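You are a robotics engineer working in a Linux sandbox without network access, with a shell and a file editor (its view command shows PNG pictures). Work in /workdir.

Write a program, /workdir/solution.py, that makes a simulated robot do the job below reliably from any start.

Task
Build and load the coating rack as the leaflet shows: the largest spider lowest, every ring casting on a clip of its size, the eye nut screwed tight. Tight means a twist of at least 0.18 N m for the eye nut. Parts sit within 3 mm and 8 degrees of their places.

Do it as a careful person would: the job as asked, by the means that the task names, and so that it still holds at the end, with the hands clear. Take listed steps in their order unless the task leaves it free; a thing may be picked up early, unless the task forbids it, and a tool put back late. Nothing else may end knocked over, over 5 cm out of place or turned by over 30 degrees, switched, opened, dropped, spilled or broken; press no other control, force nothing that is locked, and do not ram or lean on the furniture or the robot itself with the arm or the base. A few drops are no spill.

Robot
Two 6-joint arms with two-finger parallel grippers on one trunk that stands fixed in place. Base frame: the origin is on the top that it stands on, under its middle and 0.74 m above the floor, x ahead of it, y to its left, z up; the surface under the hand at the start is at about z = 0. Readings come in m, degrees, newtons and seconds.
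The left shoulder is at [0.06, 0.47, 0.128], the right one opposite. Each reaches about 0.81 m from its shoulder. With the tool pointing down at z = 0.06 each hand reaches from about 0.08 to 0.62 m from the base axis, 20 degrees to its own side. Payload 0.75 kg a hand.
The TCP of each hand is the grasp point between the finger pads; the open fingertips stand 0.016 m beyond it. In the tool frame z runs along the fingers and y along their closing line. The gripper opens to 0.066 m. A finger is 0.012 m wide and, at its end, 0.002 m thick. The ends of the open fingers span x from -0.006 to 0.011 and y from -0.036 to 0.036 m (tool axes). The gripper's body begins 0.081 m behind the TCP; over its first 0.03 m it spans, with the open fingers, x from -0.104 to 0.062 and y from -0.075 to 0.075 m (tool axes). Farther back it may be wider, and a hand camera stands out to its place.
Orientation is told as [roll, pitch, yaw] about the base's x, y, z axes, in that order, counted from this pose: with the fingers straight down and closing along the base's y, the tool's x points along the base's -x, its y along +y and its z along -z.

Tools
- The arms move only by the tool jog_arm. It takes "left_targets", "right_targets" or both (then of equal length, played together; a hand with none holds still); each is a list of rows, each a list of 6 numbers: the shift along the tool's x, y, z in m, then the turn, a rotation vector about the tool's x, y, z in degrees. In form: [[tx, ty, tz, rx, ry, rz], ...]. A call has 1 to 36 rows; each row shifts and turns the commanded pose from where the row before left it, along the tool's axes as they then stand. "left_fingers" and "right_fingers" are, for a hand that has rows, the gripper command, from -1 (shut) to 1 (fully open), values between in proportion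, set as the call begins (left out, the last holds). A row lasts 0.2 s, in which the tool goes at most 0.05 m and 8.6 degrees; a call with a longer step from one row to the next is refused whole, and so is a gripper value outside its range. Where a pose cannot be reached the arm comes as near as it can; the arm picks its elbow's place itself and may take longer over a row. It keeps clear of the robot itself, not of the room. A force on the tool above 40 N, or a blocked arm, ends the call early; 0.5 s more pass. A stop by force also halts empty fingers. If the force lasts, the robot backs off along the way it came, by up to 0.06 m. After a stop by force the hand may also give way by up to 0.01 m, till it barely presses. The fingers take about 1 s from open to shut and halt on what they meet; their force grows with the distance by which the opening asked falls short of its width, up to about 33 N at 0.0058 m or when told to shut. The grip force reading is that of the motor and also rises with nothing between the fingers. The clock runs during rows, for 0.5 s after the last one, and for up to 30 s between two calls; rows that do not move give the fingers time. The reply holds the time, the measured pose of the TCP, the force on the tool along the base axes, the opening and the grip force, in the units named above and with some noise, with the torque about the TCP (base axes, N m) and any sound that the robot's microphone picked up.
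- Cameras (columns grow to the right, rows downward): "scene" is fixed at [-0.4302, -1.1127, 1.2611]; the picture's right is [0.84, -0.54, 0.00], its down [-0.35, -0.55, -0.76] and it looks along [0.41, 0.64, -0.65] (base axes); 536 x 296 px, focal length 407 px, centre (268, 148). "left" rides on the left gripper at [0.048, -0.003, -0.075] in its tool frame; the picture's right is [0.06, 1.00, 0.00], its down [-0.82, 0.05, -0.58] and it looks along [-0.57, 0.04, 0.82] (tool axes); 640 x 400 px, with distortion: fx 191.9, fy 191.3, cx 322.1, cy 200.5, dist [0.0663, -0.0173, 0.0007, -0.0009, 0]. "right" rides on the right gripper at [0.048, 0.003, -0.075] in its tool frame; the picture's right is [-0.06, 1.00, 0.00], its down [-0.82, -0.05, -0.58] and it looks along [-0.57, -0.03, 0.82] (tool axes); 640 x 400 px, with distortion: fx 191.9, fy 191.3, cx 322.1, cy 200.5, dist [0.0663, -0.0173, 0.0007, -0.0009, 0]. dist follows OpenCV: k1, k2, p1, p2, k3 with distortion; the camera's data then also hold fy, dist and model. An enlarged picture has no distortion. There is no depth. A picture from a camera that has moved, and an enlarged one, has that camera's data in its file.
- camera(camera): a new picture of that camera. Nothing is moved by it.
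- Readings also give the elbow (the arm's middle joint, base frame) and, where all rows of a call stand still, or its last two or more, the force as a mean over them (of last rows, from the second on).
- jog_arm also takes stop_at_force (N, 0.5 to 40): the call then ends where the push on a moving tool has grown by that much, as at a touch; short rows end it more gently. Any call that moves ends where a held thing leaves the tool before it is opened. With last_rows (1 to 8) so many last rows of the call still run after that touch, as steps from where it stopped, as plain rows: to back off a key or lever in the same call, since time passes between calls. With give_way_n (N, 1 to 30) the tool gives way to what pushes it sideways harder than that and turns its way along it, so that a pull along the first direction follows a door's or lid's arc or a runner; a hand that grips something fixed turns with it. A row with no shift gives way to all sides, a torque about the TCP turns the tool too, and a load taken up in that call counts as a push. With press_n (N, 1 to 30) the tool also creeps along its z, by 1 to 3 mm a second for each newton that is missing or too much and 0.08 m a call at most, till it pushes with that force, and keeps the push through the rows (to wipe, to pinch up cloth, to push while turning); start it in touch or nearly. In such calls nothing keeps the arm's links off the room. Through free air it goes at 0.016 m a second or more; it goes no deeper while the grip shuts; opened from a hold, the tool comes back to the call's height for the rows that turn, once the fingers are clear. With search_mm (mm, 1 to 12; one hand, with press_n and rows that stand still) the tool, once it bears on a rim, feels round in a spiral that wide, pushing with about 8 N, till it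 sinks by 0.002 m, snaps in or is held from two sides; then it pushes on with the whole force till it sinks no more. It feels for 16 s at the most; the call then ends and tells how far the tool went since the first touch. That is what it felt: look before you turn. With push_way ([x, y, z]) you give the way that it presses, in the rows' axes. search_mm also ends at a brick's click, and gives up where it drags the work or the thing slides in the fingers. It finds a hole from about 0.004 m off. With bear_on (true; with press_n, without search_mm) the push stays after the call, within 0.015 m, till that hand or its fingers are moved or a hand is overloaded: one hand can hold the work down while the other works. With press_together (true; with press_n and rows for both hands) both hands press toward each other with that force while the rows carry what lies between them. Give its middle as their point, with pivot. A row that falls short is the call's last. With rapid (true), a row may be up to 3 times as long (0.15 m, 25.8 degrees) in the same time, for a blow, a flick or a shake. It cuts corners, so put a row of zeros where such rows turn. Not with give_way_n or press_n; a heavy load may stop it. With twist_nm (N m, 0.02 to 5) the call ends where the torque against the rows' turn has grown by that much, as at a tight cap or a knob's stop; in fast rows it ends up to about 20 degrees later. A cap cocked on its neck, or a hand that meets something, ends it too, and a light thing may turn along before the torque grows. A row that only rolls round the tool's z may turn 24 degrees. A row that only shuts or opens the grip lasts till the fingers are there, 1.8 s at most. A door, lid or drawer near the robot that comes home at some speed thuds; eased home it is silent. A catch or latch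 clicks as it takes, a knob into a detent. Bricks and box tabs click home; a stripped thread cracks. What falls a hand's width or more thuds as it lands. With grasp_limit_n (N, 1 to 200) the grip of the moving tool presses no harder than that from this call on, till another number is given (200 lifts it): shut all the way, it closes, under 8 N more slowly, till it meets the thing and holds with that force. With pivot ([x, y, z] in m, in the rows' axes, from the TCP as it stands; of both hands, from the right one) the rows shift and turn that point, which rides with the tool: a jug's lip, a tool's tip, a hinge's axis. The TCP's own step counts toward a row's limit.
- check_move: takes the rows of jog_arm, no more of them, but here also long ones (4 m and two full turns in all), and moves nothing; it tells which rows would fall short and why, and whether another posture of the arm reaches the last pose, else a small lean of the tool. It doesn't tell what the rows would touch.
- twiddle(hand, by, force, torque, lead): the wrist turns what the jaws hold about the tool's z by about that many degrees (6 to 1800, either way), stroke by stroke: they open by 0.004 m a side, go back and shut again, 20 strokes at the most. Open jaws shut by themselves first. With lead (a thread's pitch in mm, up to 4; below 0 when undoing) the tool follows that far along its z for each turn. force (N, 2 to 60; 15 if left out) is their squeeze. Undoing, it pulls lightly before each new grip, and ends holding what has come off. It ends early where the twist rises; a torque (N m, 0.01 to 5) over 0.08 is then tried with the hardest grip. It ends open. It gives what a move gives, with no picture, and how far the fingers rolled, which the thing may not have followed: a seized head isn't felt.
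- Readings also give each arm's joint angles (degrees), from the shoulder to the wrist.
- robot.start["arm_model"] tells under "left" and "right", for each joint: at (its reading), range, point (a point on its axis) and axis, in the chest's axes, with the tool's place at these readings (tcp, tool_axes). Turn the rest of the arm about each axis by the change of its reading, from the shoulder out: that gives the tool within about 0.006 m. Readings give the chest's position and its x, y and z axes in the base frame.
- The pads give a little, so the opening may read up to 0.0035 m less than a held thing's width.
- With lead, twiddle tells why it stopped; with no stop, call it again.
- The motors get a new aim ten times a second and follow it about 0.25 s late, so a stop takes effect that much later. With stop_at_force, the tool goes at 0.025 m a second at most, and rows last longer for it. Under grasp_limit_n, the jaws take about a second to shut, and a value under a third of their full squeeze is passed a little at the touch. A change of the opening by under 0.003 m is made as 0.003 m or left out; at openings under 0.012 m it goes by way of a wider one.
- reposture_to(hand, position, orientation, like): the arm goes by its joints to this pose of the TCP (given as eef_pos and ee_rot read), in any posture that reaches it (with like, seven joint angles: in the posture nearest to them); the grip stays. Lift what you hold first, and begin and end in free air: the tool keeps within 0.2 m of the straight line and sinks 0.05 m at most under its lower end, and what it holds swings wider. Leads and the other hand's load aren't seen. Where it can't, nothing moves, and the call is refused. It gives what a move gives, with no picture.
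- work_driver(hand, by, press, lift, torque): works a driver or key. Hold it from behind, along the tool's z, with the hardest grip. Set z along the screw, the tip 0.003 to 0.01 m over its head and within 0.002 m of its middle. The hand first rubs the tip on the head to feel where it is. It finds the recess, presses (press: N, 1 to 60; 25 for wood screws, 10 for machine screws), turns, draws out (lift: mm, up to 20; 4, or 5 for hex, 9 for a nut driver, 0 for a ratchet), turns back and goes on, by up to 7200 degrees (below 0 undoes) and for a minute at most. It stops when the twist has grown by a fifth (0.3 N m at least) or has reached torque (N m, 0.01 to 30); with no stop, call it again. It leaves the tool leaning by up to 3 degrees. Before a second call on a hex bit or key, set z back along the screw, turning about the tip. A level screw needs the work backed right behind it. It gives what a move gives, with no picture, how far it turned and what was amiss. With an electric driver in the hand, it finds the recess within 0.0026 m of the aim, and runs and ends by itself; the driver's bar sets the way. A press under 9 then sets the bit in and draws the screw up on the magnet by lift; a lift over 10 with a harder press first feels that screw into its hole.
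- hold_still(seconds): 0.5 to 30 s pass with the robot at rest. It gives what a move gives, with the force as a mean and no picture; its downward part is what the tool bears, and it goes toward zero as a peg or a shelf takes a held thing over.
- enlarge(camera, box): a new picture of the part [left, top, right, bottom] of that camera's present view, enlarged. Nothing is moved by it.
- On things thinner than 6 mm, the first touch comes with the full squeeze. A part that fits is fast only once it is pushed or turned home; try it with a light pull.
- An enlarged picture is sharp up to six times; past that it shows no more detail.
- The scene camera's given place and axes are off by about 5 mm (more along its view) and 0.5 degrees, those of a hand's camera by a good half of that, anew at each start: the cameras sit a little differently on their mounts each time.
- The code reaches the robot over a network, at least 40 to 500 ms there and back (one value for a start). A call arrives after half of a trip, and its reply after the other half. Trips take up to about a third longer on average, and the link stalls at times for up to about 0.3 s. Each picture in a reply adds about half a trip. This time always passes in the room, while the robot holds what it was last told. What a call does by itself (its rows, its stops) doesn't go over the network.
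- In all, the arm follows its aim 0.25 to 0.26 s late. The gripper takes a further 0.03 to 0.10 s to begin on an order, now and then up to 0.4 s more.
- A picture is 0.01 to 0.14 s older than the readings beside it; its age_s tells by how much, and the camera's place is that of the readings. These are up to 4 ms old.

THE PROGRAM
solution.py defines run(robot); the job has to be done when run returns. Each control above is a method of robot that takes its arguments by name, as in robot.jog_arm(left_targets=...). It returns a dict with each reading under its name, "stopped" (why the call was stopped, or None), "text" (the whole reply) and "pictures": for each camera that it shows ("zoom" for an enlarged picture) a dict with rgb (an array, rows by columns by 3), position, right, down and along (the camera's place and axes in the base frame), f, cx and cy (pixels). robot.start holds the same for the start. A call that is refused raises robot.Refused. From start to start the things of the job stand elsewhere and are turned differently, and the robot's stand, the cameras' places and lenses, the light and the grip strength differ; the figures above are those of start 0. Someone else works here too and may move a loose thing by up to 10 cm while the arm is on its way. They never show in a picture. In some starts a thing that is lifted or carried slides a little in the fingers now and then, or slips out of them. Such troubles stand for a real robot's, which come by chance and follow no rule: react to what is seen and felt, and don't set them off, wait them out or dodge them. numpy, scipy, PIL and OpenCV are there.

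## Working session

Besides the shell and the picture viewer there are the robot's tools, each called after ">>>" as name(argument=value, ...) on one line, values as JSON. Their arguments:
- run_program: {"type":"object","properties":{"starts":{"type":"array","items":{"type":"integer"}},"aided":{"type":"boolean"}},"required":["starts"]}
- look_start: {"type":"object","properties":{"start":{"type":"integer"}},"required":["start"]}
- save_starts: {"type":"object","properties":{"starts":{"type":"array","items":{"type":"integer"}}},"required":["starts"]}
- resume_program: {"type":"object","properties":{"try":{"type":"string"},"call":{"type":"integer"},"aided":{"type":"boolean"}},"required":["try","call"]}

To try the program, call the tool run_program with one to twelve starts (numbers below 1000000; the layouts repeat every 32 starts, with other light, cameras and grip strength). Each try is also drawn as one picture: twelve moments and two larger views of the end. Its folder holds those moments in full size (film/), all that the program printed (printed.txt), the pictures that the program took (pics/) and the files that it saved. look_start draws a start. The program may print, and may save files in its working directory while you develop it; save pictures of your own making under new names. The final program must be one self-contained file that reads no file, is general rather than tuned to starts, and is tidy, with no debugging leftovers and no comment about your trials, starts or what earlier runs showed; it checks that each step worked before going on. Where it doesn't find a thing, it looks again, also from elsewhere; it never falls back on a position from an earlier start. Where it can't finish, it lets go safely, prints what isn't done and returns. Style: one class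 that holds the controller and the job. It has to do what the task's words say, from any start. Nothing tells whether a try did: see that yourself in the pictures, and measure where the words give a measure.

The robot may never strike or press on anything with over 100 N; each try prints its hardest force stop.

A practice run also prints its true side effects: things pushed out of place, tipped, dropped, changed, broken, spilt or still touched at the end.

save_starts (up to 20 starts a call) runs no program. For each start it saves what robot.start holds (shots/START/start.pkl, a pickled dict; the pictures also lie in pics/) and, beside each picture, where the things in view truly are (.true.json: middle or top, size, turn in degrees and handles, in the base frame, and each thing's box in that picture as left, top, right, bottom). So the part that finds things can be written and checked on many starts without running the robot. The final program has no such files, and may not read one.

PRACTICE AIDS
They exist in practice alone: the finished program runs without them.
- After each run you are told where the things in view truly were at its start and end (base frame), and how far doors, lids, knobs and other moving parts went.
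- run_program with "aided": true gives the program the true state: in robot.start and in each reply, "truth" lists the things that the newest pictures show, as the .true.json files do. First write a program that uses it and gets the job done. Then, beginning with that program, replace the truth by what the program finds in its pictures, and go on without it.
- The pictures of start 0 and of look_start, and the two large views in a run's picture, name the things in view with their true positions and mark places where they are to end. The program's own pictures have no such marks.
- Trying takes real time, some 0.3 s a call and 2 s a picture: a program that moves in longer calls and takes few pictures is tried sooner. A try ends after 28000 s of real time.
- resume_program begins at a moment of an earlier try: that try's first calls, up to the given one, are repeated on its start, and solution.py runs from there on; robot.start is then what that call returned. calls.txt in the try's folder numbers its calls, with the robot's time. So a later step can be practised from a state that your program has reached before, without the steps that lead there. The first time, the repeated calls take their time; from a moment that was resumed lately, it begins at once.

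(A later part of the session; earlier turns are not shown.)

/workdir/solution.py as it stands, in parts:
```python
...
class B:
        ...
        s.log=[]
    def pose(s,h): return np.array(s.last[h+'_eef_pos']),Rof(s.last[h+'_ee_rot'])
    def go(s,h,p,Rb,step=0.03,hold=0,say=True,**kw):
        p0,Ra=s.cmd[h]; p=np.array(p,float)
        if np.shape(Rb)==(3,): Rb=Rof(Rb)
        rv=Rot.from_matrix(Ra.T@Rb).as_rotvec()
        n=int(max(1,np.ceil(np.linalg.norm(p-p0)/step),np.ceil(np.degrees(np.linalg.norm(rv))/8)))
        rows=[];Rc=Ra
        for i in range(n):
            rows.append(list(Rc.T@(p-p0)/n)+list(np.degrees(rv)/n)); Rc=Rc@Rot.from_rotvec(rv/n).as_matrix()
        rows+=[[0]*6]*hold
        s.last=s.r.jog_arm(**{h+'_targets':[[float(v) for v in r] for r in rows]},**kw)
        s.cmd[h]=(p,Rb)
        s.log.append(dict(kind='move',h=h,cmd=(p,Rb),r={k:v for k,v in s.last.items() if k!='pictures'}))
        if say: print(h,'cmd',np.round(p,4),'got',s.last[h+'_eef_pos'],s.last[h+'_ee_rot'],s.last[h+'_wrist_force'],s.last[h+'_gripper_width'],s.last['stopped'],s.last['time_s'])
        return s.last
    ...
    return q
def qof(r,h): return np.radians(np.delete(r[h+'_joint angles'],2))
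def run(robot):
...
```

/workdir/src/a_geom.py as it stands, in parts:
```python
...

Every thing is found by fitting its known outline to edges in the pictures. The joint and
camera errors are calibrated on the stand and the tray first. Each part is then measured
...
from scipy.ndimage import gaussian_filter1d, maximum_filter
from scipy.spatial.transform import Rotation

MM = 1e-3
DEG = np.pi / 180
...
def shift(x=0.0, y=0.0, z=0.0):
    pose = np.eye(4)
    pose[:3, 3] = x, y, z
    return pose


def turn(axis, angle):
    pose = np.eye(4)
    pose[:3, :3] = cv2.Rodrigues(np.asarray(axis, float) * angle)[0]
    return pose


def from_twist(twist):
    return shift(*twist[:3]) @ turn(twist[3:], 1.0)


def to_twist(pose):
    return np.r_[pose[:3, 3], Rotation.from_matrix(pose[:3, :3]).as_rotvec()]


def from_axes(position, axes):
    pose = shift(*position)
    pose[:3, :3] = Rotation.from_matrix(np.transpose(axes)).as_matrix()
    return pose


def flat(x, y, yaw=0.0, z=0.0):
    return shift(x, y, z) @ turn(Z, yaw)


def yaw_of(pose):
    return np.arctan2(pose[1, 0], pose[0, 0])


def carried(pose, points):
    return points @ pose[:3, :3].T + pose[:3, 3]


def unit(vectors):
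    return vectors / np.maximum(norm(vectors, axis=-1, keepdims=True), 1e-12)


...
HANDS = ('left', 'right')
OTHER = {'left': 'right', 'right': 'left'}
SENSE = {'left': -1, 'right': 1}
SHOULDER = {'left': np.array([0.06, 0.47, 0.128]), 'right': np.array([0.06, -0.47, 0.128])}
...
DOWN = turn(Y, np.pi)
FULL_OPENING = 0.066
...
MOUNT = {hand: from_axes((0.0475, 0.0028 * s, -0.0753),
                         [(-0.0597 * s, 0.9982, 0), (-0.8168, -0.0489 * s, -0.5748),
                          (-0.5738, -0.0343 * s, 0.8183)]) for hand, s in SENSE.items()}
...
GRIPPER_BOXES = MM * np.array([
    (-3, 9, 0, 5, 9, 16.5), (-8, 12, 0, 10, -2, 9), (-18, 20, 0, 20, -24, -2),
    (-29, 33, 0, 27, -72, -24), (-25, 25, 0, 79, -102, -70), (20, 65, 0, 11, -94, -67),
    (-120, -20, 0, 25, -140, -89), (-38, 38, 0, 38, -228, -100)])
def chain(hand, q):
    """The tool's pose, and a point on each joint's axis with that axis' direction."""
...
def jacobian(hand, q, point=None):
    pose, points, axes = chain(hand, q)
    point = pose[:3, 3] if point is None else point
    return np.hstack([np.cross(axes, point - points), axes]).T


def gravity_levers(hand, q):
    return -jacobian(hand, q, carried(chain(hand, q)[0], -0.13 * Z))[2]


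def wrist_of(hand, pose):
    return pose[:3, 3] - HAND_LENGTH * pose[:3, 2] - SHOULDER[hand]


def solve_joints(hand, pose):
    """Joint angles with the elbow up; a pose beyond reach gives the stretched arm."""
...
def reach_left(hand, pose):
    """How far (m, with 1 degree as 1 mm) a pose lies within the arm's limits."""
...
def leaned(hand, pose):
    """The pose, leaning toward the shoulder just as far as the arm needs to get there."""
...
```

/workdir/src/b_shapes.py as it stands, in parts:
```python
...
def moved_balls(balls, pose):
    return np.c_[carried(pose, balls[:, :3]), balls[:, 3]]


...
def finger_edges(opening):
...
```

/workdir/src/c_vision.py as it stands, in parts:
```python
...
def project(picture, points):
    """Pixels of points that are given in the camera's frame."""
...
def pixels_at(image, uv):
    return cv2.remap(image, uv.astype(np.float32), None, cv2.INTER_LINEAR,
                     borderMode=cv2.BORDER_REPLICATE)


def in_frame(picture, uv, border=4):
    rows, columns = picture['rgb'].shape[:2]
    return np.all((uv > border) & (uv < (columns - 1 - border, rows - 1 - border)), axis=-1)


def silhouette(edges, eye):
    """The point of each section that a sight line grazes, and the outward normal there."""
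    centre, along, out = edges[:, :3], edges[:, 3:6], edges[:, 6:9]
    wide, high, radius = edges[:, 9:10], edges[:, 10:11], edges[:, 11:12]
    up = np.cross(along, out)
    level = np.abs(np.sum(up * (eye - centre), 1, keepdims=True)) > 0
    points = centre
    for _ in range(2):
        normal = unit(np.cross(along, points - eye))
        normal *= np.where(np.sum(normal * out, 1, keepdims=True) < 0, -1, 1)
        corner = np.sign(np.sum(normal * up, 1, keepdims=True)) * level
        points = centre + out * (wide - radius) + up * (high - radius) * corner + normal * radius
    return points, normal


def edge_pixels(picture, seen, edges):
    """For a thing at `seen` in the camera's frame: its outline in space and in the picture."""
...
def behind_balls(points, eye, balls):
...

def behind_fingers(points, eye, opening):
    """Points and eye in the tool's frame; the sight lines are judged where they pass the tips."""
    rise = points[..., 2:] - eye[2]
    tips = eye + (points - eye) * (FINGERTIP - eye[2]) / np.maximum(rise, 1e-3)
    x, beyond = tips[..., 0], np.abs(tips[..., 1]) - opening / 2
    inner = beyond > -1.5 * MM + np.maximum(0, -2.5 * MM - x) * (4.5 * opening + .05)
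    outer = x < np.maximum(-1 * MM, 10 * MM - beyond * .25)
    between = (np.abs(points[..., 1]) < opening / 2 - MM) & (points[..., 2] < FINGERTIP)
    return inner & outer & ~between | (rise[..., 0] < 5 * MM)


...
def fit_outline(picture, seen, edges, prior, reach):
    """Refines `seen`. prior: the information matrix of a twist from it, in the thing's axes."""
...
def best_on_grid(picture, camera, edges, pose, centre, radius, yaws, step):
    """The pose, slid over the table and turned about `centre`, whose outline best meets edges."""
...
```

```bash
cd /workdir; python3 - <<'E'
s=open('src/c_vision.py').read()
s=s.replace("    level = np.abs(np.sum(up * (eye - centre), 1, keepdims=True)) > 0\n","").replace(" * level\n","\n")
open('src/c_vision.py','w').write(s)
s=open('src/a_geom.py').read()
s=s.replace("from scipy.spatial.transform","from scipy.spatial.distance import cdist\nfrom scipy.spatial.transform")
s=s.rstrip()+'''


def facing(eye, target, yaw):
    """The tool's pose that puts the camera at `eye` with `target` in the clear part of its view."""
    pose = turn(Z, yaw) @ DOWN
    have, want = pose[:3, :3] @ unit(np.array([-.14, 0, 1])), unit(np.subtract(target, eye))
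    axis = np.cross(have, want)
    swing = turn(unit(axis), np.arctan2(norm(axis), have @ want))
    return shift(*eye) @ swing @ pose @ shift(-MOUNT['left'][0, 3], 0, -MOUNT['left'][2, 3])


def room_around(hand, pose, opening, balls):
    """The gap between the gripper and forearm and these balls, and under the gripper's body."""
    boxes = GRIPPER_BOXES.copy()
    boxes[:4, 2:4] += opening / 2
    local = carried(inv(pose), balls[:, :3])
    local[:, 1] = np.abs(local[:, 1])
    near = norm(local, axis=1) < .28
    outside = np.maximum(boxes[:, 0::2] - local[near, None], local[near, None] - boxes[:, 1::2])
    gaps = norm(np.maximum(outside, 0), axis=2) - balls[near, 3:]
    elbow, wrist = chain(hand, solve_joints(hand, pose))[1][2:4]
    forearm = cdist(np.linspace(elbow, wrist, 8), balls[:, :3]) - balls[:, 3] - .04
    body = boxes[3:].copy()
    body[:, 2] = -body[:, 3]
    floor = pose[2, 3] + np.minimum(body[:, 0::2] * pose[2, :3], body[:, 1::2] * pose[2, :3]).sum(1)
    return min(gaps.min(initial=1.0), forearm.min(), floor.min())


'''
open('src/a_geom.py','w').write(s)
E
cat > src/d_motion.py <<'E'
# ---------------------------------------------------------------- the controller and the job

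# Spread of the joints' offsets, of their sag and of the camera's seat, and of one look's noise.
ERROR_SPREAD = np.r_[np.array([1, 1.5, 1.5, 3, 3, 3]) * DEG, .001, .02, .03, .15, .15, .001,
                     .003, .003, .004, .01, .01, .01]
LOOK_NOISE = np.r_[np.full(3, .25 * MM), np.full(3, .08 * DEG)]
# How far a thing may be from where it is expected: shifts and turns about the room's axes.
ROUGHLY = np.array([.02, .02, .015, .07, .07, .3])
RESTING = np.array([.01, .01, .0007, .006, .006, .3])
ON_POST = np.array([.001, .001, .001, .03, .03, .1])
IN_FINGERS = np.array([.003, .003, .002, .05, .05, .05])
SEARCH_PLACES = {
    'left': ((.30, .25), (.18, .35), (.42, .40), (.30, .0), (.45, .1), (.15, .05), (.3, .55)),
    'right': ((.30, -.15), (.47, -.35), (.18, -.42), (.62, -.28), (.46, .0), (.33, -.5), (.15, -.1),
              (.55, -.6), (.3, .1))}


class RackBuilder:
    """Drives both arms, keeps track of the things on the table and does the job.

    A step that fails raises RuntimeError; the step above it tries again or gives up.
    """

    def __init__(self, robot):
        self.robot = robot
        self.reply = robot.start
        self.aim = {hand: self.reading(hand) for hand in HANDS}
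        self.aim_unsure = dict.fromkeys(HANDS, True)
        self.lag_learned = {hand: np.zeros((3, 6)) for hand in HANDS}
        self.errors = {hand: np.zeros(18) for hand in HANDS}
        self.lens = {hand: robot.start['pictures'][hand] for hand in HANDS}
        self.told_mount = {hand: inv(self.reading(hand)) @ self.told_camera(self.lens[hand])
                           for hand in HANDS}
        self.held = dict.fromkeys(HANDS)
        self.things, self.sightings = [], []
        self.random = np.random.default_rng(1)

    # ------------------------------------------------------------ where the arms are

    def reading(self, hand):
        pose = shift(*self.reply[hand + '_eef_pos'])
        pose[:3, :3] = Rotation.from_euler('xyz', self.reply[hand + '_ee_rot'], degrees=True).as_matrix()
        return pose @ DOWN

    @staticmethod
    def told_camera(picture):
        return from_axes(picture['position'], [picture[axis] for axis in ('right', 'down', 'along')])

    def joints(self, hand):
        return solve_joints(hand, self.reading(hand))

    def joint_errors(self, hand, q):
        return self.errors[hand][:6] + self.errors[hand][6:12] * gravity_levers(hand, q)

    def tool(self, hand, q=None):
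        """Where the tool truly is at these (or the present) joint readings."""
        q = self.joints(hand) if q is None else q
        return chain(hand, q + self.joint_errors(hand, q))[0]

    def joints_for(self, hand, pose):
        q = solve_joints(hand, pose)
        return q - self.joint_errors(hand, q - self.joint_errors(hand, q))

    def mount(self, hand):
        return MOUNT[hand] @ from_twist(self.errors[hand][12:])

    def opening(self, hand):
        return self.reply[hand + '_gripper_width']

    # ------------------------------------------------------------ moving

    def lag(self, hand, q, way):
        """Command minus reading while each joint slides `way` (-1, 1), or rests mid-play (0)."""
        out = norm(wrist_of(hand, chain(hand, q)[0])[:2])
        level = np.sin(q[1] + q[2])
        low = np.array([-.12, .39 - 4.85 * out, -.8 * level, -.13, -.16, -.12]) * DEG
        high = np.array([.12, .34 - 1.55 * out, -.1 * level, .13, .16, .12]) * DEG
        low, high = low + self.lag_learned[hand][-1], high + self.lag_learned[hand][1]
        return (high + low) / 2 + way * (high - low) / 2

    def drive(self, hand, commands, pace=1.0, rest=3, **options):
        """Sends the arm through these joint commands; False if something stopped it."""
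        rows = []
        for q in commands:
            target = chain(hand, q)[0]
            way = to_twist(inv(self.aim[hand]) @ target)
            count = int(max(norm(way[:3]) / .035, norm(way[3:]) / (7.5 * DEG)) / pace) + 1
            for left in range(count, 0, -1):
                step = to_twist(inv(self.aim[hand]) @ target) / left
                self.aim[hand] = self.aim[hand] @ from_twist(step)
                rows.append(np.r_[step[:3], step[3:] / DEG].tolist())
        rows += [[0.0] * 6] * rest
        for first in range(0, len(rows), 36):
            self.reply = self.robot.jog_arm(**{hand + '_targets': rows[first:first + 36]}, **options)
            if self.reply['stopped']:
                self.lose_aim(hand)
                return False
        return True

    def lose_aim(self, hand):
        q = self.joints(hand)
        self.aim[hand] = chain(hand, q + self.lag(hand, q, 0))[0]
        self.aim_unsure[hand] = True

    def renew_aim(self, hand):
        """In free air: gives the arm an absolute aim, from which rows can be counted again."""
        aim = self.aim[hand]
        try:
            self.reply = self.robot.reposture_to(
                hand=hand, position=aim[:3, 3].tolist(),
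                orientation=Rotation.from_matrix((aim @ DOWN)[:3, :3]).as_euler('xyz', True).tolist(),
                like=list(self.reply[hand + '_joint angles']))
            self.aim_unsure[hand] = False
        except self.robot.Refused:
            pass

    def follow(self, hand, path, **options):
        """Takes the joint readings along this path, with the friction's lag made up for."""
        path = [self.joints(hand)] + list(path)
        ways = [np.clip((b - a) / (.1 * DEG), -1, 1) for a, b in zip(path, path[1:])]
        commands = [q + self.lag(hand, q, way) for q, way in zip(path, ways[:1] + ways)]
        return self.drive(hand, commands, **options)

    def straight(self, hand, start, goal, step=.02):
        way = to_twist(inv(start) @ goal)
        count = int(max(norm(way[:3]) / step, norm(way[3:]) / (6 * DEG))) + 1
        return [self.joints_for(hand, leaned(hand, start @ from_twist(way * k / count)))
                for k in range(1, count + 1)]

    def glide(self, hand, goal, pace=.4, **options):
        return self.follow(hand, self.straight(hand, self.tool(hand), goal, .03 * pace), pace=pace,
                           **options)

    def rise(self, hand, height, pace=.5):
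        return self.glide(hand, shift(z=height) @ self.tool(hand), pace)

    def settle(self, hand, goal, within=.5 * MM, tries=8):
        """Nudges the joints that are off, and learns their play, until the tool is at the goal."""
        wanted = self.joints_for(hand, goal)
        effect = jacobian(hand, wanted) * np.array([1, 1, .7, .07, .07, .07])[:, None]
        for _ in range(tries):
            q = self.joints(hand)
            if norm(effect @ (wanted - q)) < within:
                return True
            way = np.sign(wanted - q) * (norm(effect, axis=0) * np.abs(wanted - q) > .4 * within)
            if not self.drive(hand, [np.where(way, wanted, q) + self.lag(hand, q, way)]):
                return False
            short = np.clip(wanted - self.joints(hand), -.3 * DEG, .3 * DEG)
            for side in (-1, 1):
                learned = self.lag_learned[hand][side] + .45 * short * (way == side)
                self.lag_learned[hand][side] = np.clip(learned, -.8 * DEG, .8 * DEG)
        return norm(effect @ (wanted - self.joints(hand))) < 3 * within

    def obstacles(self, *besides):
        skipped = besides + tuple(self.held.values())
        return np.vstack([MAST] + [moved_balls(thing.shape.balls, thing.pose) for thing in self.things
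                                   if not any(thing is other for other in skipped)])

    def room_to_pass(self, hand, pose, balls):
        gap = room_around(hand, pose, self.opening(hand), balls)
        thing = self.held[hand]
        if thing:
            load = moved_balls(thing.shape.balls, pose @ thing.grip)
            gap = min(gap, np.min(cdist(load[:, :3], balls[:, :3]) - balls[:, 3] - load[:, 3:]))
        return gap

    def travel(self, hand, goal):
        """Up, across at the lowest height that clears everything known, and down to the goal."""
        if self.aim_unsure[hand] and self.tool(hand)[2, 3] > .06:
            self.renew_aim(hand)
        start, balls, best = self.tool(hand), self.obstacles(), (-np.inf, None)
        needed = min(.02, *(self.room_to_pass(hand, end, balls) - 2 * MM for end in (start, goal)))
        for height in (.07, .12, .17, .21, .25, .3, .35):
            ends = [shift(z=max(0, height - end[2, 3])) @ end for end in (start, goal)]
            up, down = self.straight(hand, start, ends[0]), self.straight(hand, goal, ends[1])[::-1]
            count = int(np.abs((down[0] - up[-1]) * (1.8, 1.8, 1.3, 1, 1, 1)).max() / (7 * DEG)) + 2
            across = np.linspace(up[-1], down[0], count)
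            poses = [self.tool(hand, q) for q in np.linspace(up[-1], down[0], 2 * count)]
            gap = min(min(self.room_to_pass(hand, pose, balls), pose[2, 3] - .03) for pose in poses)
            if gap > best[0]:
                best = (gap, up + list(across[1:]) + down[1:] + [self.joints_for(hand, leaned(hand, goal))])
            if gap > needed:
                break
        if not self.follow(hand, best[1], rest=4):
            raise RuntimeError(f'the {hand} arm was stopped on its way')

    def park(self, hand):
        goal = flat(.25, SHOULDER[hand][1], z=.27) @ DOWN
        if norm(self.tool(hand)[:3, 3] - goal[:3, 3]) > .05:
            self.travel(hand, goal)

    def set_fingers(self, hand, opening, **options):
        command = float(np.clip(2 * opening / FULL_OPENING - 1, -1, 1))
        self.drive(hand, [], rest=2, **{hand + '_fingers': command}, **options)

E
cat > src/e_seeing.py <<'E'
    # ------------------------------------------------------------ seeing

    def camera(self, picture):
        return self.tool(picture['hand'], picture['q']) @ self.mount(picture['hand'])

    def photograph(self, hand, points=None, margin=0.0):
        """A picture by the hand's camera, enlarged on these points if there are any."""
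        if points is None:
            picture = self.robot.camera(camera=hand)['pictures'][hand]
        else:
            seen = carried(inv(self.tool(hand) @ self.mount(hand)), points)
            uv = np.clip(project(self.lens[hand], seen), 0, (640, 400))
            border = 3 + margin * self.lens[hand]['f'] / max(np.median(seen[:, 2]), .05)
            half = np.clip(np.max((np.ptp(uv, axis=0) / 2 + border) / (1.6, 1)), 34, 200) * np.array([1.6, 1])
            middle = np.clip((uv.min(0) + uv.max(0)) / 2, half, (640, 400) - half)
            box = np.r_[middle - half, middle + half].round().astype(int).tolist()
            picture = self.robot.enlarge(camera=hand, box=box)['pictures']['zoom']
        q = solve_joints(hand, self.told_camera(picture) @ inv(self.told_mount[hand]))
        return dict(picture, hand=hand, q=q, image=picture['rgb'].astype(np.float32),
                    opening=self.opening(hand))

    def close_up(self, hand, thing, margin):
        return self.photograph(hand, carried(self.pose_of(thing), thing.shape.edges[:, :3]), margin)

    def pose_of(self, thing):
        for hand in HANDS:
            if self.held[hand] is thing:
                return self.tool(hand) @ thing.grip
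        return thing.pose

    def visible_edges(self, picture, thing, pose):
        hand, camera = picture['hand'], self.camera(picture)
        outline = edge_pixels(picture, inv(camera) @ pose, thing.shape.edges)
        points = carried(pose, outline.points)
        others = [moved_balls(other.shape.balls, self.pose_of(other)) for other in self.things
                  if other is not thing and other.kind not in ('tray', 'leaflet')
                  and not (thing.kind == 'post' and other.kind == 'stand')]
        own = moved_balls(thing.shape.balls, pose) * (1, 1, 1, .85)
        in_tool = carried(self.mount(hand) @ inv(camera), points)
        hidden = (behind_balls(points, camera[:3, 3], np.vstack([own] + others))
                  | behind_fingers(in_tool, self.mount(hand)[:3, 3], picture['opening']))
        return thing.shape.edges[in_frame(picture, outline.uv) & ~hidden]

    def measure(self, picture, thing, spread, radius=0.0, yaws=(0.0,), reach=None):
        """Fits a thing's outline near its expected pose; the fit's share says how well it holds."""
        camera, pose, shape = self.camera(picture), self.pose_of(thing), thing.shape
        edges = self.visible_edges(picture, thing, pose)
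        if len(edges) > 5 and (radius or len(yaws) > 1):
            centre = carried(pose, shape.height / 2 * Z)
            pose = best_on_grid(picture, camera, edges, pose, centre, radius, yaws, shape.step)
            edges = self.visible_edges(picture, thing, pose)
        if len(edges) < max(6, .2 * len(shape.edges)):
            return SimpleNamespace(pose=pose, share=0.0, count=0)
        to_room = np.kron(np.eye(2), pose[:3, :3]) / spread[:, None]
        fit = fit_outline(picture, inv(camera) @ pose, edges, to_room.T @ to_room,
                          reach or 1.3 * shape.step)
        fit.pose = camera @ fit.seen
        return fit

    @staticmethod
    def yaws_for(shape, span=np.pi):
        if not shape.symmetry:
            return (0.0,)
        span = min(span, np.pi / shape.symmetry)
        return np.linspace(-span, span, 2 * int(span * shape.radius / shape.step / 1.6) + 3)

    def blobs(self, picture, shape):
        """Places on the table where a patch of the shape's colour and size stands out."""
        radius, height = shape.blob
        cell, hand, camera = max(2 * MM, radius / 8), picture['hand'], self.camera(picture)
        x, y = np.meshgrid(np.arange(.06, .73, cell), np.arange(-.76, .72, cell))
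        grid = np.dstack([x, y, np.full_like(x, height)])
        seen = carried(inv(camera), grid)
        uv = project(picture, seen)
        clear = in_frame(picture, uv) & ~behind_fingers(
            carried(self.mount(hand), seen), self.mount(hand)[:3, 3], picture['opening'])
        colour = pixels_at(picture['image'], uv) @ shape.colour
        means = []
        for sigma in np.array([.6, 1.3]) * radius / cell:
            weight = cv2.GaussianBlur(clear * 1.0, (0, 0), sigma)
            means.append(cv2.GaussianBlur(colour * clear, (0, 0), sigma) / (weight + 1e-6))
        contrast = (means[0] - means[1]) * clear
        peaks = (contrast == maximum_filter(contrast, int(2.5 * radius / cell))) & (contrast > 3.5)
        return grid[peaks][np.argsort(-contrast[peaks])]

    def new_thing(self, kind, pose):
        return SimpleNamespace(kind=kind, shape=SHAPES[kind], pose=pose, grip=None, fitted=False)

    def identify(self, picture, kinds, place, spread):
        """Which of these kinds, lying how, best explains what the picture shows at a place."""
        best = (0.0, None, None)
        for kind in kinds:
            shape = SHAPES[kind]
            for rest in shape.rests:
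                thing = self.new_thing(kind, flat(*place[:2]) @ rest)
                fit = self.measure(picture, thing, spread, 4 * shape.step, self.yaws_for(shape))
                if fit.share > best[0]:
                    thing.pose = fit.pose
                    best = (fit.share, thing, fit)
        return best

    def count(self, kinds):
        return sum(thing.kind in kinds for thing in self.things)

    def overlook(self, hand, place):
        """Goes to where the camera sees this part of the table from high above."""
        self.park(OTHER[hand])
        out = np.array([min(place[0] - .05, .34), place[1]]) - SHOULDER[hand][:2]
        eye = SHOULDER[hand][:2] + unit(out) * np.clip(norm(out), .16, .38)
        self.travel(hand, facing(np.r_[eye, .40], np.r_[place, 0], 0))
        if not self.held[hand] and self.opening(hand) < FULL_OPENING - 2 * MM:
            self.set_fingers(hand, FULL_OPENING)

    def scan(self, hand, wanted, spread=RESTING * 3):
        """Adds what the camera now shows of the wanted things: {kinds that look alike: number}."""
        picture = self.photograph(hand)
        for kinds, number in wanted.items():
            for place in self.blobs(picture, SHAPES[kinds[len(kinds) // 2]])[:number + 7]:
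                if self.count(kinds) >= number:
                    break
                if any(norm(carried(other.pose, other.shape.height / 2 * Z)[:2] - place[:2]) < .02
                       for other in self.things if other.shape.width and not other.fitted):
                    continue
                share, thing, _ = self.identify(picture, kinds, place, spread)
                if share > .5:
                    close = self.close_up(hand, thing, .015)
                    middle = carried(thing.pose, thing.shape.height / 2 * Z)
                    share, thing, fit = self.identify(close, kinds, middle, spread)
                    if share > .72 and fit.count > .4 * len(thing.shape.edges):
                        self.things.append(thing)

    def search(self, hands, wanted, first=(), spread=RESTING * 3):
        """Looks over the table, from more and more places, until all wanted things are known."""
        for hand in hands:
            for place in tuple(first) + SEARCH_PLACES[hand]:
                if all(self.count(kinds) >= number for kinds, number in wanted.items()):
                    return
                self.overlook(hand, place)
                self.scan(hand, wanted, spread)
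        for kinds, number in wanted.items():
            if self.count(kinds) < number:
                raise RuntimeError(f'could not find every {" or ".join(kinds)}')

    # ------------------------------------------------------------ calibration

    def sighting_model(self, hand, q, pose):
        """How the errors (18), the thing's place (3) and a look's noise show in its seen pose."""
        tool = np.eye(4) if q is None else self.tool(hand, q)
        camera, back = tool @ self.mount(hand), np.kron(np.eye(2), pose[:3, :3].T)
        axes, lever = camera[:3, :3].T, pose[:3, 3] - camera[:3, 3]
        seat = -back @ np.vstack([np.hstack([axes, 0 * axes]), np.hstack([np.cross(axes, lever), axes])]).T
        joints, sag = np.zeros((2, 6, 6))
        if q is not None:
            joints = -back @ jacobian(hand, q + self.joint_errors(hand, q), pose[:3, 3])
            sag = joints * gravity_levers(hand, q)
        noise = seat * LOOK_NOISE * (.4 if q is None else 1)
        return inv(camera) @ pose, np.hstack([joints, sag, seat]), back[:, (0, 1, 5)], noise @ noise.T

    def solve_errors(self):
        """Least squares over all sightings, for both arms' errors and the fixtures' places.
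        Returns the information matrix."""
        fixtures = [thing for thing in self.things if thing.kind in ('stand', 'tray')]
        for thing in fixtures:
            thing.pose = flat(*thing.pose[:2, 3], yaw_of(thing.pose))
        spread = np.r_[ERROR_SPREAD, ERROR_SPREAD, np.ones(3 * len(fixtures))]
        for softness in (1e4, 1e3, 100, 30):
            information = np.diag(spread ** -2)
            pull = -information[:, :36] @ np.concatenate([self.errors[hand] for hand in HANDS])
            for hand, q, thing, fit in self.sightings:
                seen, errors, place, noise = self.sighting_model(hand, q, thing.pose if thing else np.eye(4))
                rows = np.zeros((6, len(spread)))
                rows[:, 18 * HANDS.index(hand):][:, :18] = errors
                if thing:
                    rows[:, 36 + 3 * [t is thing for t in fixtures].index(True):][:, :3] = place
                blur = inv(np.eye(6) + fit.information @ noise)
                miss = to_twist(inv(fit.seen) @ seen)
                weight = 1 / (1 + miss @ blur @ fit.information @ miss / softness)
                information += weight * rows.T @ blur @ fit.information @ rows
                pull += weight * rows.T @ blur @ (fit.pull - fit.information @ miss)
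            step = np.linalg.solve(information, pull)
            for k, hand in enumerate(HANDS):
                self.errors[hand] += step[18 * k:18 * k + 18]
            for thing, (x, y, yaw) in zip(fixtures, step[36:].reshape(-1, 3)):
                thing.pose = shift(x, y) @ thing.pose @ turn(Z, yaw)
        return information

    def sight_fingers(self, hand):
        """The fingers' edges against the table show how the camera sits on the gripper."""
        for opening in (.025, FULL_OPENING):
            self.set_fingers(hand, opening)
            edges = finger_edges(self.opening(hand))
            picture = self.photograph(hand, carried(self.tool(hand), edges[:, :3]), .008)
            seen = inv(self.mount(hand))
            edges = edges[in_frame(picture, edge_pixels(picture, seen, edges).uv)]
            fit = fit_outline(picture, seen, edges, np.diag(np.repeat([.006, .02], 3) ** -2), .007)
            if fit.share > .55:
                self.sightings.append((hand, None, None, fit))
                self.solve_errors()

    def sight_fixture(self, hand, thing, rough=False):
        picture = self.close_up(hand, thing, .06 if rough else .02)
        fit = self.measure(picture, thing, ROUGHLY, .06 if rough else .018, self.yaws_for(thing.shape, .1))
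        if fit.share > .65 and fit.count > .35 * len(thing.shape.edges):
            self.sightings.append((hand, picture['q'], thing, fit))
            return True
        return False

    def viewpoints(self, hand, thing, number):
        """Random safe poses from which the hand's camera sees a fixture."""
        balls, poses = self.obstacles(), []
        for _ in range(40 * number):
            eye = self.random.uniform((.1, -.3, .2), (.4, .3, .42)) + thing.pose[1, 3] * Y
            target = thing.pose[:3, 3] + self.random.normal(0, .025, 3) + .03 * Z
            pose = facing(eye, target, self.random.uniform(-np.pi, np.pi))
            if (reach_left(hand, pose) > .015 and pose[2, 2] < -.7 and .1 < pose[0, 3] < .4
                    and pose[1, 3] * SENSE[hand] < .1 and abs(pose[1, 3]) < .55
                    and room_around(hand, pose, FULL_OPENING, balls) > .04):
                poses.append(pose)
            if len(poses) == number:
                break
        return poses

    def calibrate(self, hand, fixtures, looks):
        """Looks at the fixtures from the poses that tell most about the arm's errors."""
        self.park(OTHER[hand])
        views = [(thing, pose) for thing in fixtures for pose in self.viewpoints(hand, thing, 60)]
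        own, done = slice(18 * HANDS.index(hand), 18 * HANDS.index(hand) + 18), 0
        for _ in range(2 * looks):
            unsure = inv(self.solve_errors())[own, own]
            if done == looks:
                return

            def gain(view):
                q = solve_joints(hand, view[1])
                _, errors, _, noise = self.sighting_model(hand, q, view[0].pose)
                noise = noise + np.diag(np.array([.0002, .0002, .0005, .002, .002, 1]) ** 2)
                told = np.linalg.slogdet(np.eye(6) + inv(noise) @ errors @ unsure @ errors.T)[1]
                way = np.abs(q - self.joints(hand)).max()
                return told - way * (6 if done < 2 else .3)

            thing, pose = views.pop(int(np.argmax([gain(view) for view in views])))
            self.travel(hand, pose)
            done += self.sight_fixture(hand, thing, rough=done < 3)
        raise RuntimeError(f'could not calibrate the {hand} arm')

E
cat > src/z_end.py <<'E'

def run(robot):
    RackBuilder(robot).run()
E
cat > dev/wrap.py <<'E'


# ---- development wrapper
import pickle, time, traceback, base64, zlib
np.set_printoptions(precision=2,suppress=True,linewidth=170)
class Spy:
    def __init__(s,robot): s.r=robot; s.log=[]; s.n=0; s.start=robot.start; s.Refused=robot.Refused; s.truth=robot.start.get('truth')
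    def __getattr__(s,name):
        f=getattr(s.r,name)
        def g(**kw):
            s.n+=1; r=f(**kw); s.truth=r.get('truth') or s.truth
            if name not in ('camera','enlarge'):
                s.log.append(dict(kind='call',n=s.n,name=name,kw=kw,r={k:v for k,v in r.items() if k not in('pictures','truth')}))
                if r.get('stopped') or 'icrophone' in r['text'] or 'sound' in r['text']: print('  #',s.n,name,'STOPPED' if r.get('stopped') else '',r.get('stopped'),[l for l in r['text'].split('\n') if 'sound' in l or 'icrophone' in l])
            return r
        return g
def tw(T): return to_twist(T)*[1e3,1e3,1e3,57.3,57.3,57.3]
class Dev(RackBuilder):
    def photograph(s,hand,*a,**k):
        p=super().photograph(hand,*a,**k); p['n']=s.robot.n
        s.robot.log.append(dict(kind='pic',n=p['n'],pic={k:v for k,v in p.items() if k not in('image','rgb')},jpg=cv2.imencode('.jpg',p['rgb'],[1,97,cv2.IMWRITE_JPEG_SAMPLING_FACTOR,cv2.IMWRITE_JPEG_SAMPLING_FACTOR_444])[1],cam=s.camera(p),truth=s.robot.truth)); return p
    def measure(s,picture,thing,*a,**k):
        before=s.pose_of(thing); f=super().measure(picture,thing,*a,**k)
        s.robot.log.append(dict(kind='fit',n=picture['n'],what=thing.kind,before=before,pose=f.pose,share=f.share,count=f.count,uv=f.outline.uv.astype('f2') if f.count else None,good=f.good if f.count else None))
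        return f
    def settle(s,hand,goal,*a,**k):
        n=s.robot.n; ok=super().settle(hand,goal,*a,**k)
        s.robot.log.append(dict(kind='settle',n=s.robot.n,calls=s.robot.n-n,ok=ok,err=tw(inv(goal)@s.tool(hand)))); return ok
    def snap(s,name):
        d={k:v for k,v in s.__dict__.items() if k not in('robot','reply','lens')}
        d['lens']={h:dict(p,rgb=None) for h,p in s.lens.items()}
        for _,_,_,f in s.sightings: f.outline=f.good=None
        sh=[t.shape for t in s.things]
        for t in s.things: t.shape=None
        s.robot.log.append(dict(kind='snap',n=s.robot.n,name=name,data=zlib.compress(pickle.dumps(d))))
        for t,x in zip(s.things,sh): t.shape=x
    def restore(s,data):
        s.__dict__.update(pickle.loads(zlib.decompress(base64.b64decode(data))))
        for t in s.things: t.shape=SHAPES[t.kind]
    def show(s):
        for h in HANDS: e=s.errors[h]; print(h,'off',e[:6]/DEG,'sag',e[6:12],'mount',e[12:]*[1e3,1e3,1e3,57,57,57])
        for t in s.things:
            c=carried(t.pose,t.shape.height/2*Z); tr=[u for u in (s.robot.start.get('truth') or []) if norm(np.array(u['centre'])[:2]-c[:2])<.02]
            print('  ',t.kind,(c*1e3).round(1),round(yaw_of(t.pose)/DEG,1),*([(c-tr[0]['centre'])*1e3,tr[0]['yaw'],tr[0]['name']] if tr else []))
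def run(robot):
    b=Dev(Spy(robot)); t=time.process_time()
    try: experiment(b)
    except Exception: traceback.print_exc(file=__import__('sys').stdout)
    print('cpu',round(time.process_time()-t),'calls',b.robot.n)
    pickle.dump(b.robot.log,open('log.pkl','wb'))
E
cat > dev/build.sh <<'E'
#!/bin/bash
# build.sh [experiment file [run dir, snapshot name]]
cd /workdir
cat src/[a-z]_*.py > dev/core.py
if [ -z "$1" ]; then cp dev/core.py solution.py; else
cat dev/core.py dev/wrap.py $1 > solution.py
if [ -n "$2" ]; then python3 - "$2" "$3" <<'P'
import pickle,sys,base64
e=[e for e in pickle.load(open(sys.argv[1]+'/log.pkl','rb')) if e['kind']=='snap' and e['name']==sys.argv[2]][-1]
open('solution.py','a').write('\nSTATE=%r\n'%base64.b64encode(e['data'])); print('resume at call',e['n'])
P
fi; fi
python3 -c "import ast;ast.parse(open('/workdir/solution.py').read())"
E
chmod +x dev/build.sh
cat > dev/x1.py <<'E'
def experiment(b):
    for h in HANDS:
        b.travel(h, shift(z=max(0,.26-b.tool(h)[2,3]))@b.tool(h)); b.park(h)
    b.overlook('right',(.3,-.3)); b.sight_fingers('right')
    b.search(['right'],{('stand',):1},spread=ROUGHLY); stand=b.things[0]
    print(b.sight_fixture('right',stand,True)); b.calibrate('right',[stand],9); b.show()
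    b.overlook('left',(.2,.1)); b.sight_fingers('left')
    b.search(['left'],{('tray',):1},spread=ROUGHLY); tray=b.things[1]
    print(b.sight_fixture('left',tray,True)); b.calibrate('left',[stand,tray],9); b.show()
    b.snap('cal')
    for h,q,t,f in b.sightings:
        seen,*_=b.sighting_model(h,q,t.pose if t else np.eye(4)); print(h,t and t.kind,round(f.share,2),f.count,tw(inv(f.seen)@seen))
    for hs,w in ((['left'],{tuple(s+' ring' for s in SIZES):12}),(['right'],{tuple(s+' spider' for s in SIZES):3,('collar',):1,('nut',):1,('spacer',):3})):
        try: b.search(hs,w)
        except RuntimeError as e: print(e)
    b.show(); b.snap('found')
E
dev/build.sh dev/x1.py; python3 - <<'E'
import sys,pickle; sys.path.insert(0,'/workdir/dev')
from core import *
d=pickle.load(open('/workdir/shots/3/start.pkl','rb'))
class R: start=d
b=RackBuilder(R)
for h in HANDS: print(b.joints(h)/DEG,d[h+'_joint angles'],to_twist(inv(MOUNT[h])@b.told_mount[h]),np.abs(chain(h,b.joints(h))[0]-b.reading(h)).max())
print({k:(len(s.edges),len(s.balls),round(s.radius,3)) for k,s in SHAPES.items()})
E
```

```text
[ 4.19223063e+01  1.18605297e+01  7.70867182e+01 -5.00418070e-02
  9.18997966e+01  4.16178754e+01] [41.9, 11.8, 0.0, 77.2, 0.0, 91.9, 41.6] [-3.34899228e-04  6.80059841e-05 -6.13381101e-04 -8.12506063e-04
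  1.25285586e-03 -5.47305903e-04] 1.231653667943533e-16
[ 5.25363027e+01  1.90785549e+01  6.67151168e+01 -3.20616653e-02
  9.50659599e+01  5.23306567e+01] [52.5, 19.1, 0.0, 66.6, 0.0, 95.1, 52.3] [ 0.00066606  0.00011153  0.00039711 -0.00056163  0.00081068  0.00063669] 1.1102230246251565e-16
{'stand': (82, 97, np.float64(0.064)), 'post': (100, 22, np.float64(0.006)), 'spacer': (48, 18, np.float64(0.011)), 'collar': (48, 12, np.float64(0.012)), 'nut': (76, 24, np.float64(0.014)), 'leaflet': (40, 750, np.float64(0.217)), 'tray': (64, 171, np.float64(0.165)), 'large spider': (136, 121, np.float64(0.104)), 'medium spider': (136, 97, np.float64(0.086)), 'small spider': (136, 73, np.float64(0.069)), 'large ring': (86, 32, np.float64(0.027)), 'medium ring': (76, 32, np.float64(0.023)), 'small ring': (64, 30, np.float64(0.018))}
```

>>> run_program(starts=[11], aided=true)

```text
start 11: the program ran to its end; ended at 314 s after 163 calls; force stops 0; side effects: none; picture: runs/011_start11/film.png
truly, at the start (base frame, m): spacer middle [0.427, -0.327, 0.008], turned -91.0 degrees; large spider middle [0.285, -0.225, 0.01], turned -45.0 degrees; large ring casting middle [0.255, 0.439, 0.023], turned -10.0 degrees; large ring casting middle [0.243, 0.374, 0.023], turned -10.0 degrees; large ring casting middle [0.232, 0.309, 0.023], turned -10.0 degrees; large ring casting middle [0.221, 0.244, 0.023], turned -10.0 degrees; spacer middle [0.395, -0.383, 0.008], turned -90.0 degrees; medium spider middle [0.27, -0.395, 0.01], turned -45.0 degrees; medium ring casting middle [0.332, 0.426, 0.023], turned -10.0 degrees; medium ring casting middle [0.32, 0.361, 0.023], turned -10.0 degrees; medium ring casting middle [0.309, 0.296, 0.023], turned -10.0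 degrees; medium ring casting middle [0.298, 0.231, 0.023], turned -10.0 degrees; spacer middle [0.422, -0.55, 0.008], turned 75.0 degrees; small spider middle [0.445, -0.205, 0.01], turned -45.0 degrees; small ring casting middle [0.399, 0.414, 0.023], turned -10.0 degrees; small ring casting middle [0.387, 0.349, 0.023], turned -10.0 degrees
truly, at the end (base frame, m): spacer middle [0.427, -0.327, 0.008], turned -91.0 degrees; large spider middle [0.285, -0.225, 0.01], turned -45.0 degrees; large ring casting middle [0.255, 0.439, 0.023], turned -10.0 degrees; large ring casting middle [0.243, 0.374, 0.023], turned -10.0 degrees; large ring casting middle [0.232, 0.309, 0.023], turned -10.0 degrees; large ring casting middle [0.221, 0.244, 0.023], turned -10.0 degrees; spacer middle [0.395, -0.383, 0.008], turned -90.0 degrees; medium spider middle [0.27, -0.395, 0.01], turned -45.0 degrees; medium ring casting middle [0.332, 0.426, 0.023], turned -10.0 degrees; medium ring casting middle [0.32, 0.361, 0.023], turned -10.0 degrees; medium ring casting middle [0.309, 0.296, 0.023], turned -10.0 degrees; medium ring casting middle [0.298, 0.231, 0.023], turned -10.0 degrees; spacer middle [0.422, -0.55, 0.008], turned 75.0 degrees; small spider middle [0.445, -0.205, 0.01], turned -45.0 degrees; small ring casting middle [0.399, 0.414, 0.023], turned -10.0 degrees; small ring casting middle [0.387, 0.349, 0.023], turned -10.0 degrees
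stand 1.0 79 [ 0.66  0.61 -0.13 -0.09 -0.54  0.85]
right stand 0.95 74 [ 0.33 -0.04  0.   -0.   -0.03  0.94]
right stand 0.95 58 [-0.01  0.31 -0.8   0.23 -0.    0.89]
right stand 0.99 70 [0.27 0.16 0.06 0.39 0.14 0.69]
right stand 0.9 70 [-0.26 -0.11  0.26  0.63  0.51  0.65]
right stand 0.98 61 [-0.3   0.72 -0.02  0.07  0.01  0.61]
left None 0.62 37 [-0.08 -0.12 -0.49  0.04 -0.12 -0.06]
left None 0.82 49 [-0.32 -0.15  0.36 -0.24 -0.58 -0.2 ]
left tray 1.0 60 [-0.14  0.31 -0.39  0.09 -0.27  0.04]
left stand 0.98 62 [-0.28  0.19  0.26  0.17 -0.25  1.63]
left tray 0.9 38 [-0.08 -0.46  0.31  0.17 -0.07 -0.05]
left stand 0.97 65 [ 0.7   0.05 -0.2   0.11  0.03  0.01]
left stand 1.0 72 [ 0.12 -0.66 -0.16  0.06 -0.31  0.09]
left stand 0.9 71 [ 0.39  0.02  0.5  -0.16  0.03 -0.32]
left stand 0.95 62 [ 0.36  0.11 -0.32 -0.06 -0.17  0.02]
left stand 0.9 70 [ 0.07  0.28 -0.58 -0.77  0.53  0.01]
left stand 0.97 76 [-0.09  0.2  -0.11 -0.12 -0.22  0.  ]
left stand 1.0 51 [-0.09 -0.42 -0.43  0.   -0.54 -0.  ]
could not find every large ring or medium ring or small ring
could not find every large spider or medium spider or small spider
left off [-0.88  0.09 -0.08  1.21  0.56 -3.07] sag [0.   0.   0.01 0.01 0.03 0.  ] mount [ 0.04  1.76 -1.6   0.09  0.24  0.06]
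right off [-0.62 -0.27  0.12  2.02 -0.38 -1.09] sag [ 0.   -0.    0.01  0.04 -0.06  0.  ] mount [ 1.75  0.86 -2.47  0.05  0.25  0.39]
   stand [311.2  10.8   0. ] 0.0
   tray [305.7 329.3   0. ] -9.7
   medium ring [308.1 297.   23.3] -9.7 [-0.93  0.96  0.3 ] -10.0 medium ring casting
   medium ring [296.9 231.9  23.3] -9.7 [-1.12  0.92  0.33] -10.0 medium ring casting
   small ring [375.2 285.4  21.9] -9.7
   large ring [220.4 245.3  24.8] -9.8 [-0.64  1.31  1.85] -10.0 large ring casting
   small ring [397.2 414.7  23. ] -9.4 [-1.83  0.71 -0.04] -10.0 small ring casting
   medium ring [330.9 427.9  21. ] -10.1 [-1.14  1.87 -1.98] -10.0 medium ring casting
   medium ring [319.1 361.3  21.6] -9.8 [-0.88  0.27 -1.39] -10.0 medium ring casting
   small ring [375.5 214.1   2.4] -9.6
   small ring [385.5 351.8  22.5] -9.5 [-1.48  2.81 -0.51] -10.0 small ring casting
   large ring [238.2 320.    4.3] -10.0 [  6.19  10.97 -18.65] -10.0 large ring casting
   large ring [250.  388.6   3.8] -10.2 [  7.02  14.6  -19.19] -10.0 large ring casting
   small spider [ 446.3 -204.9    8.5] 44.8 [ 1.27  0.06 -1.49] -45.0 small spider
   medium spider [ 271.  -397.5    6.8] -45.9 [ 1.05 -2.53 -3.24] -45.0 medium spider
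cpu 75 calls 163
```

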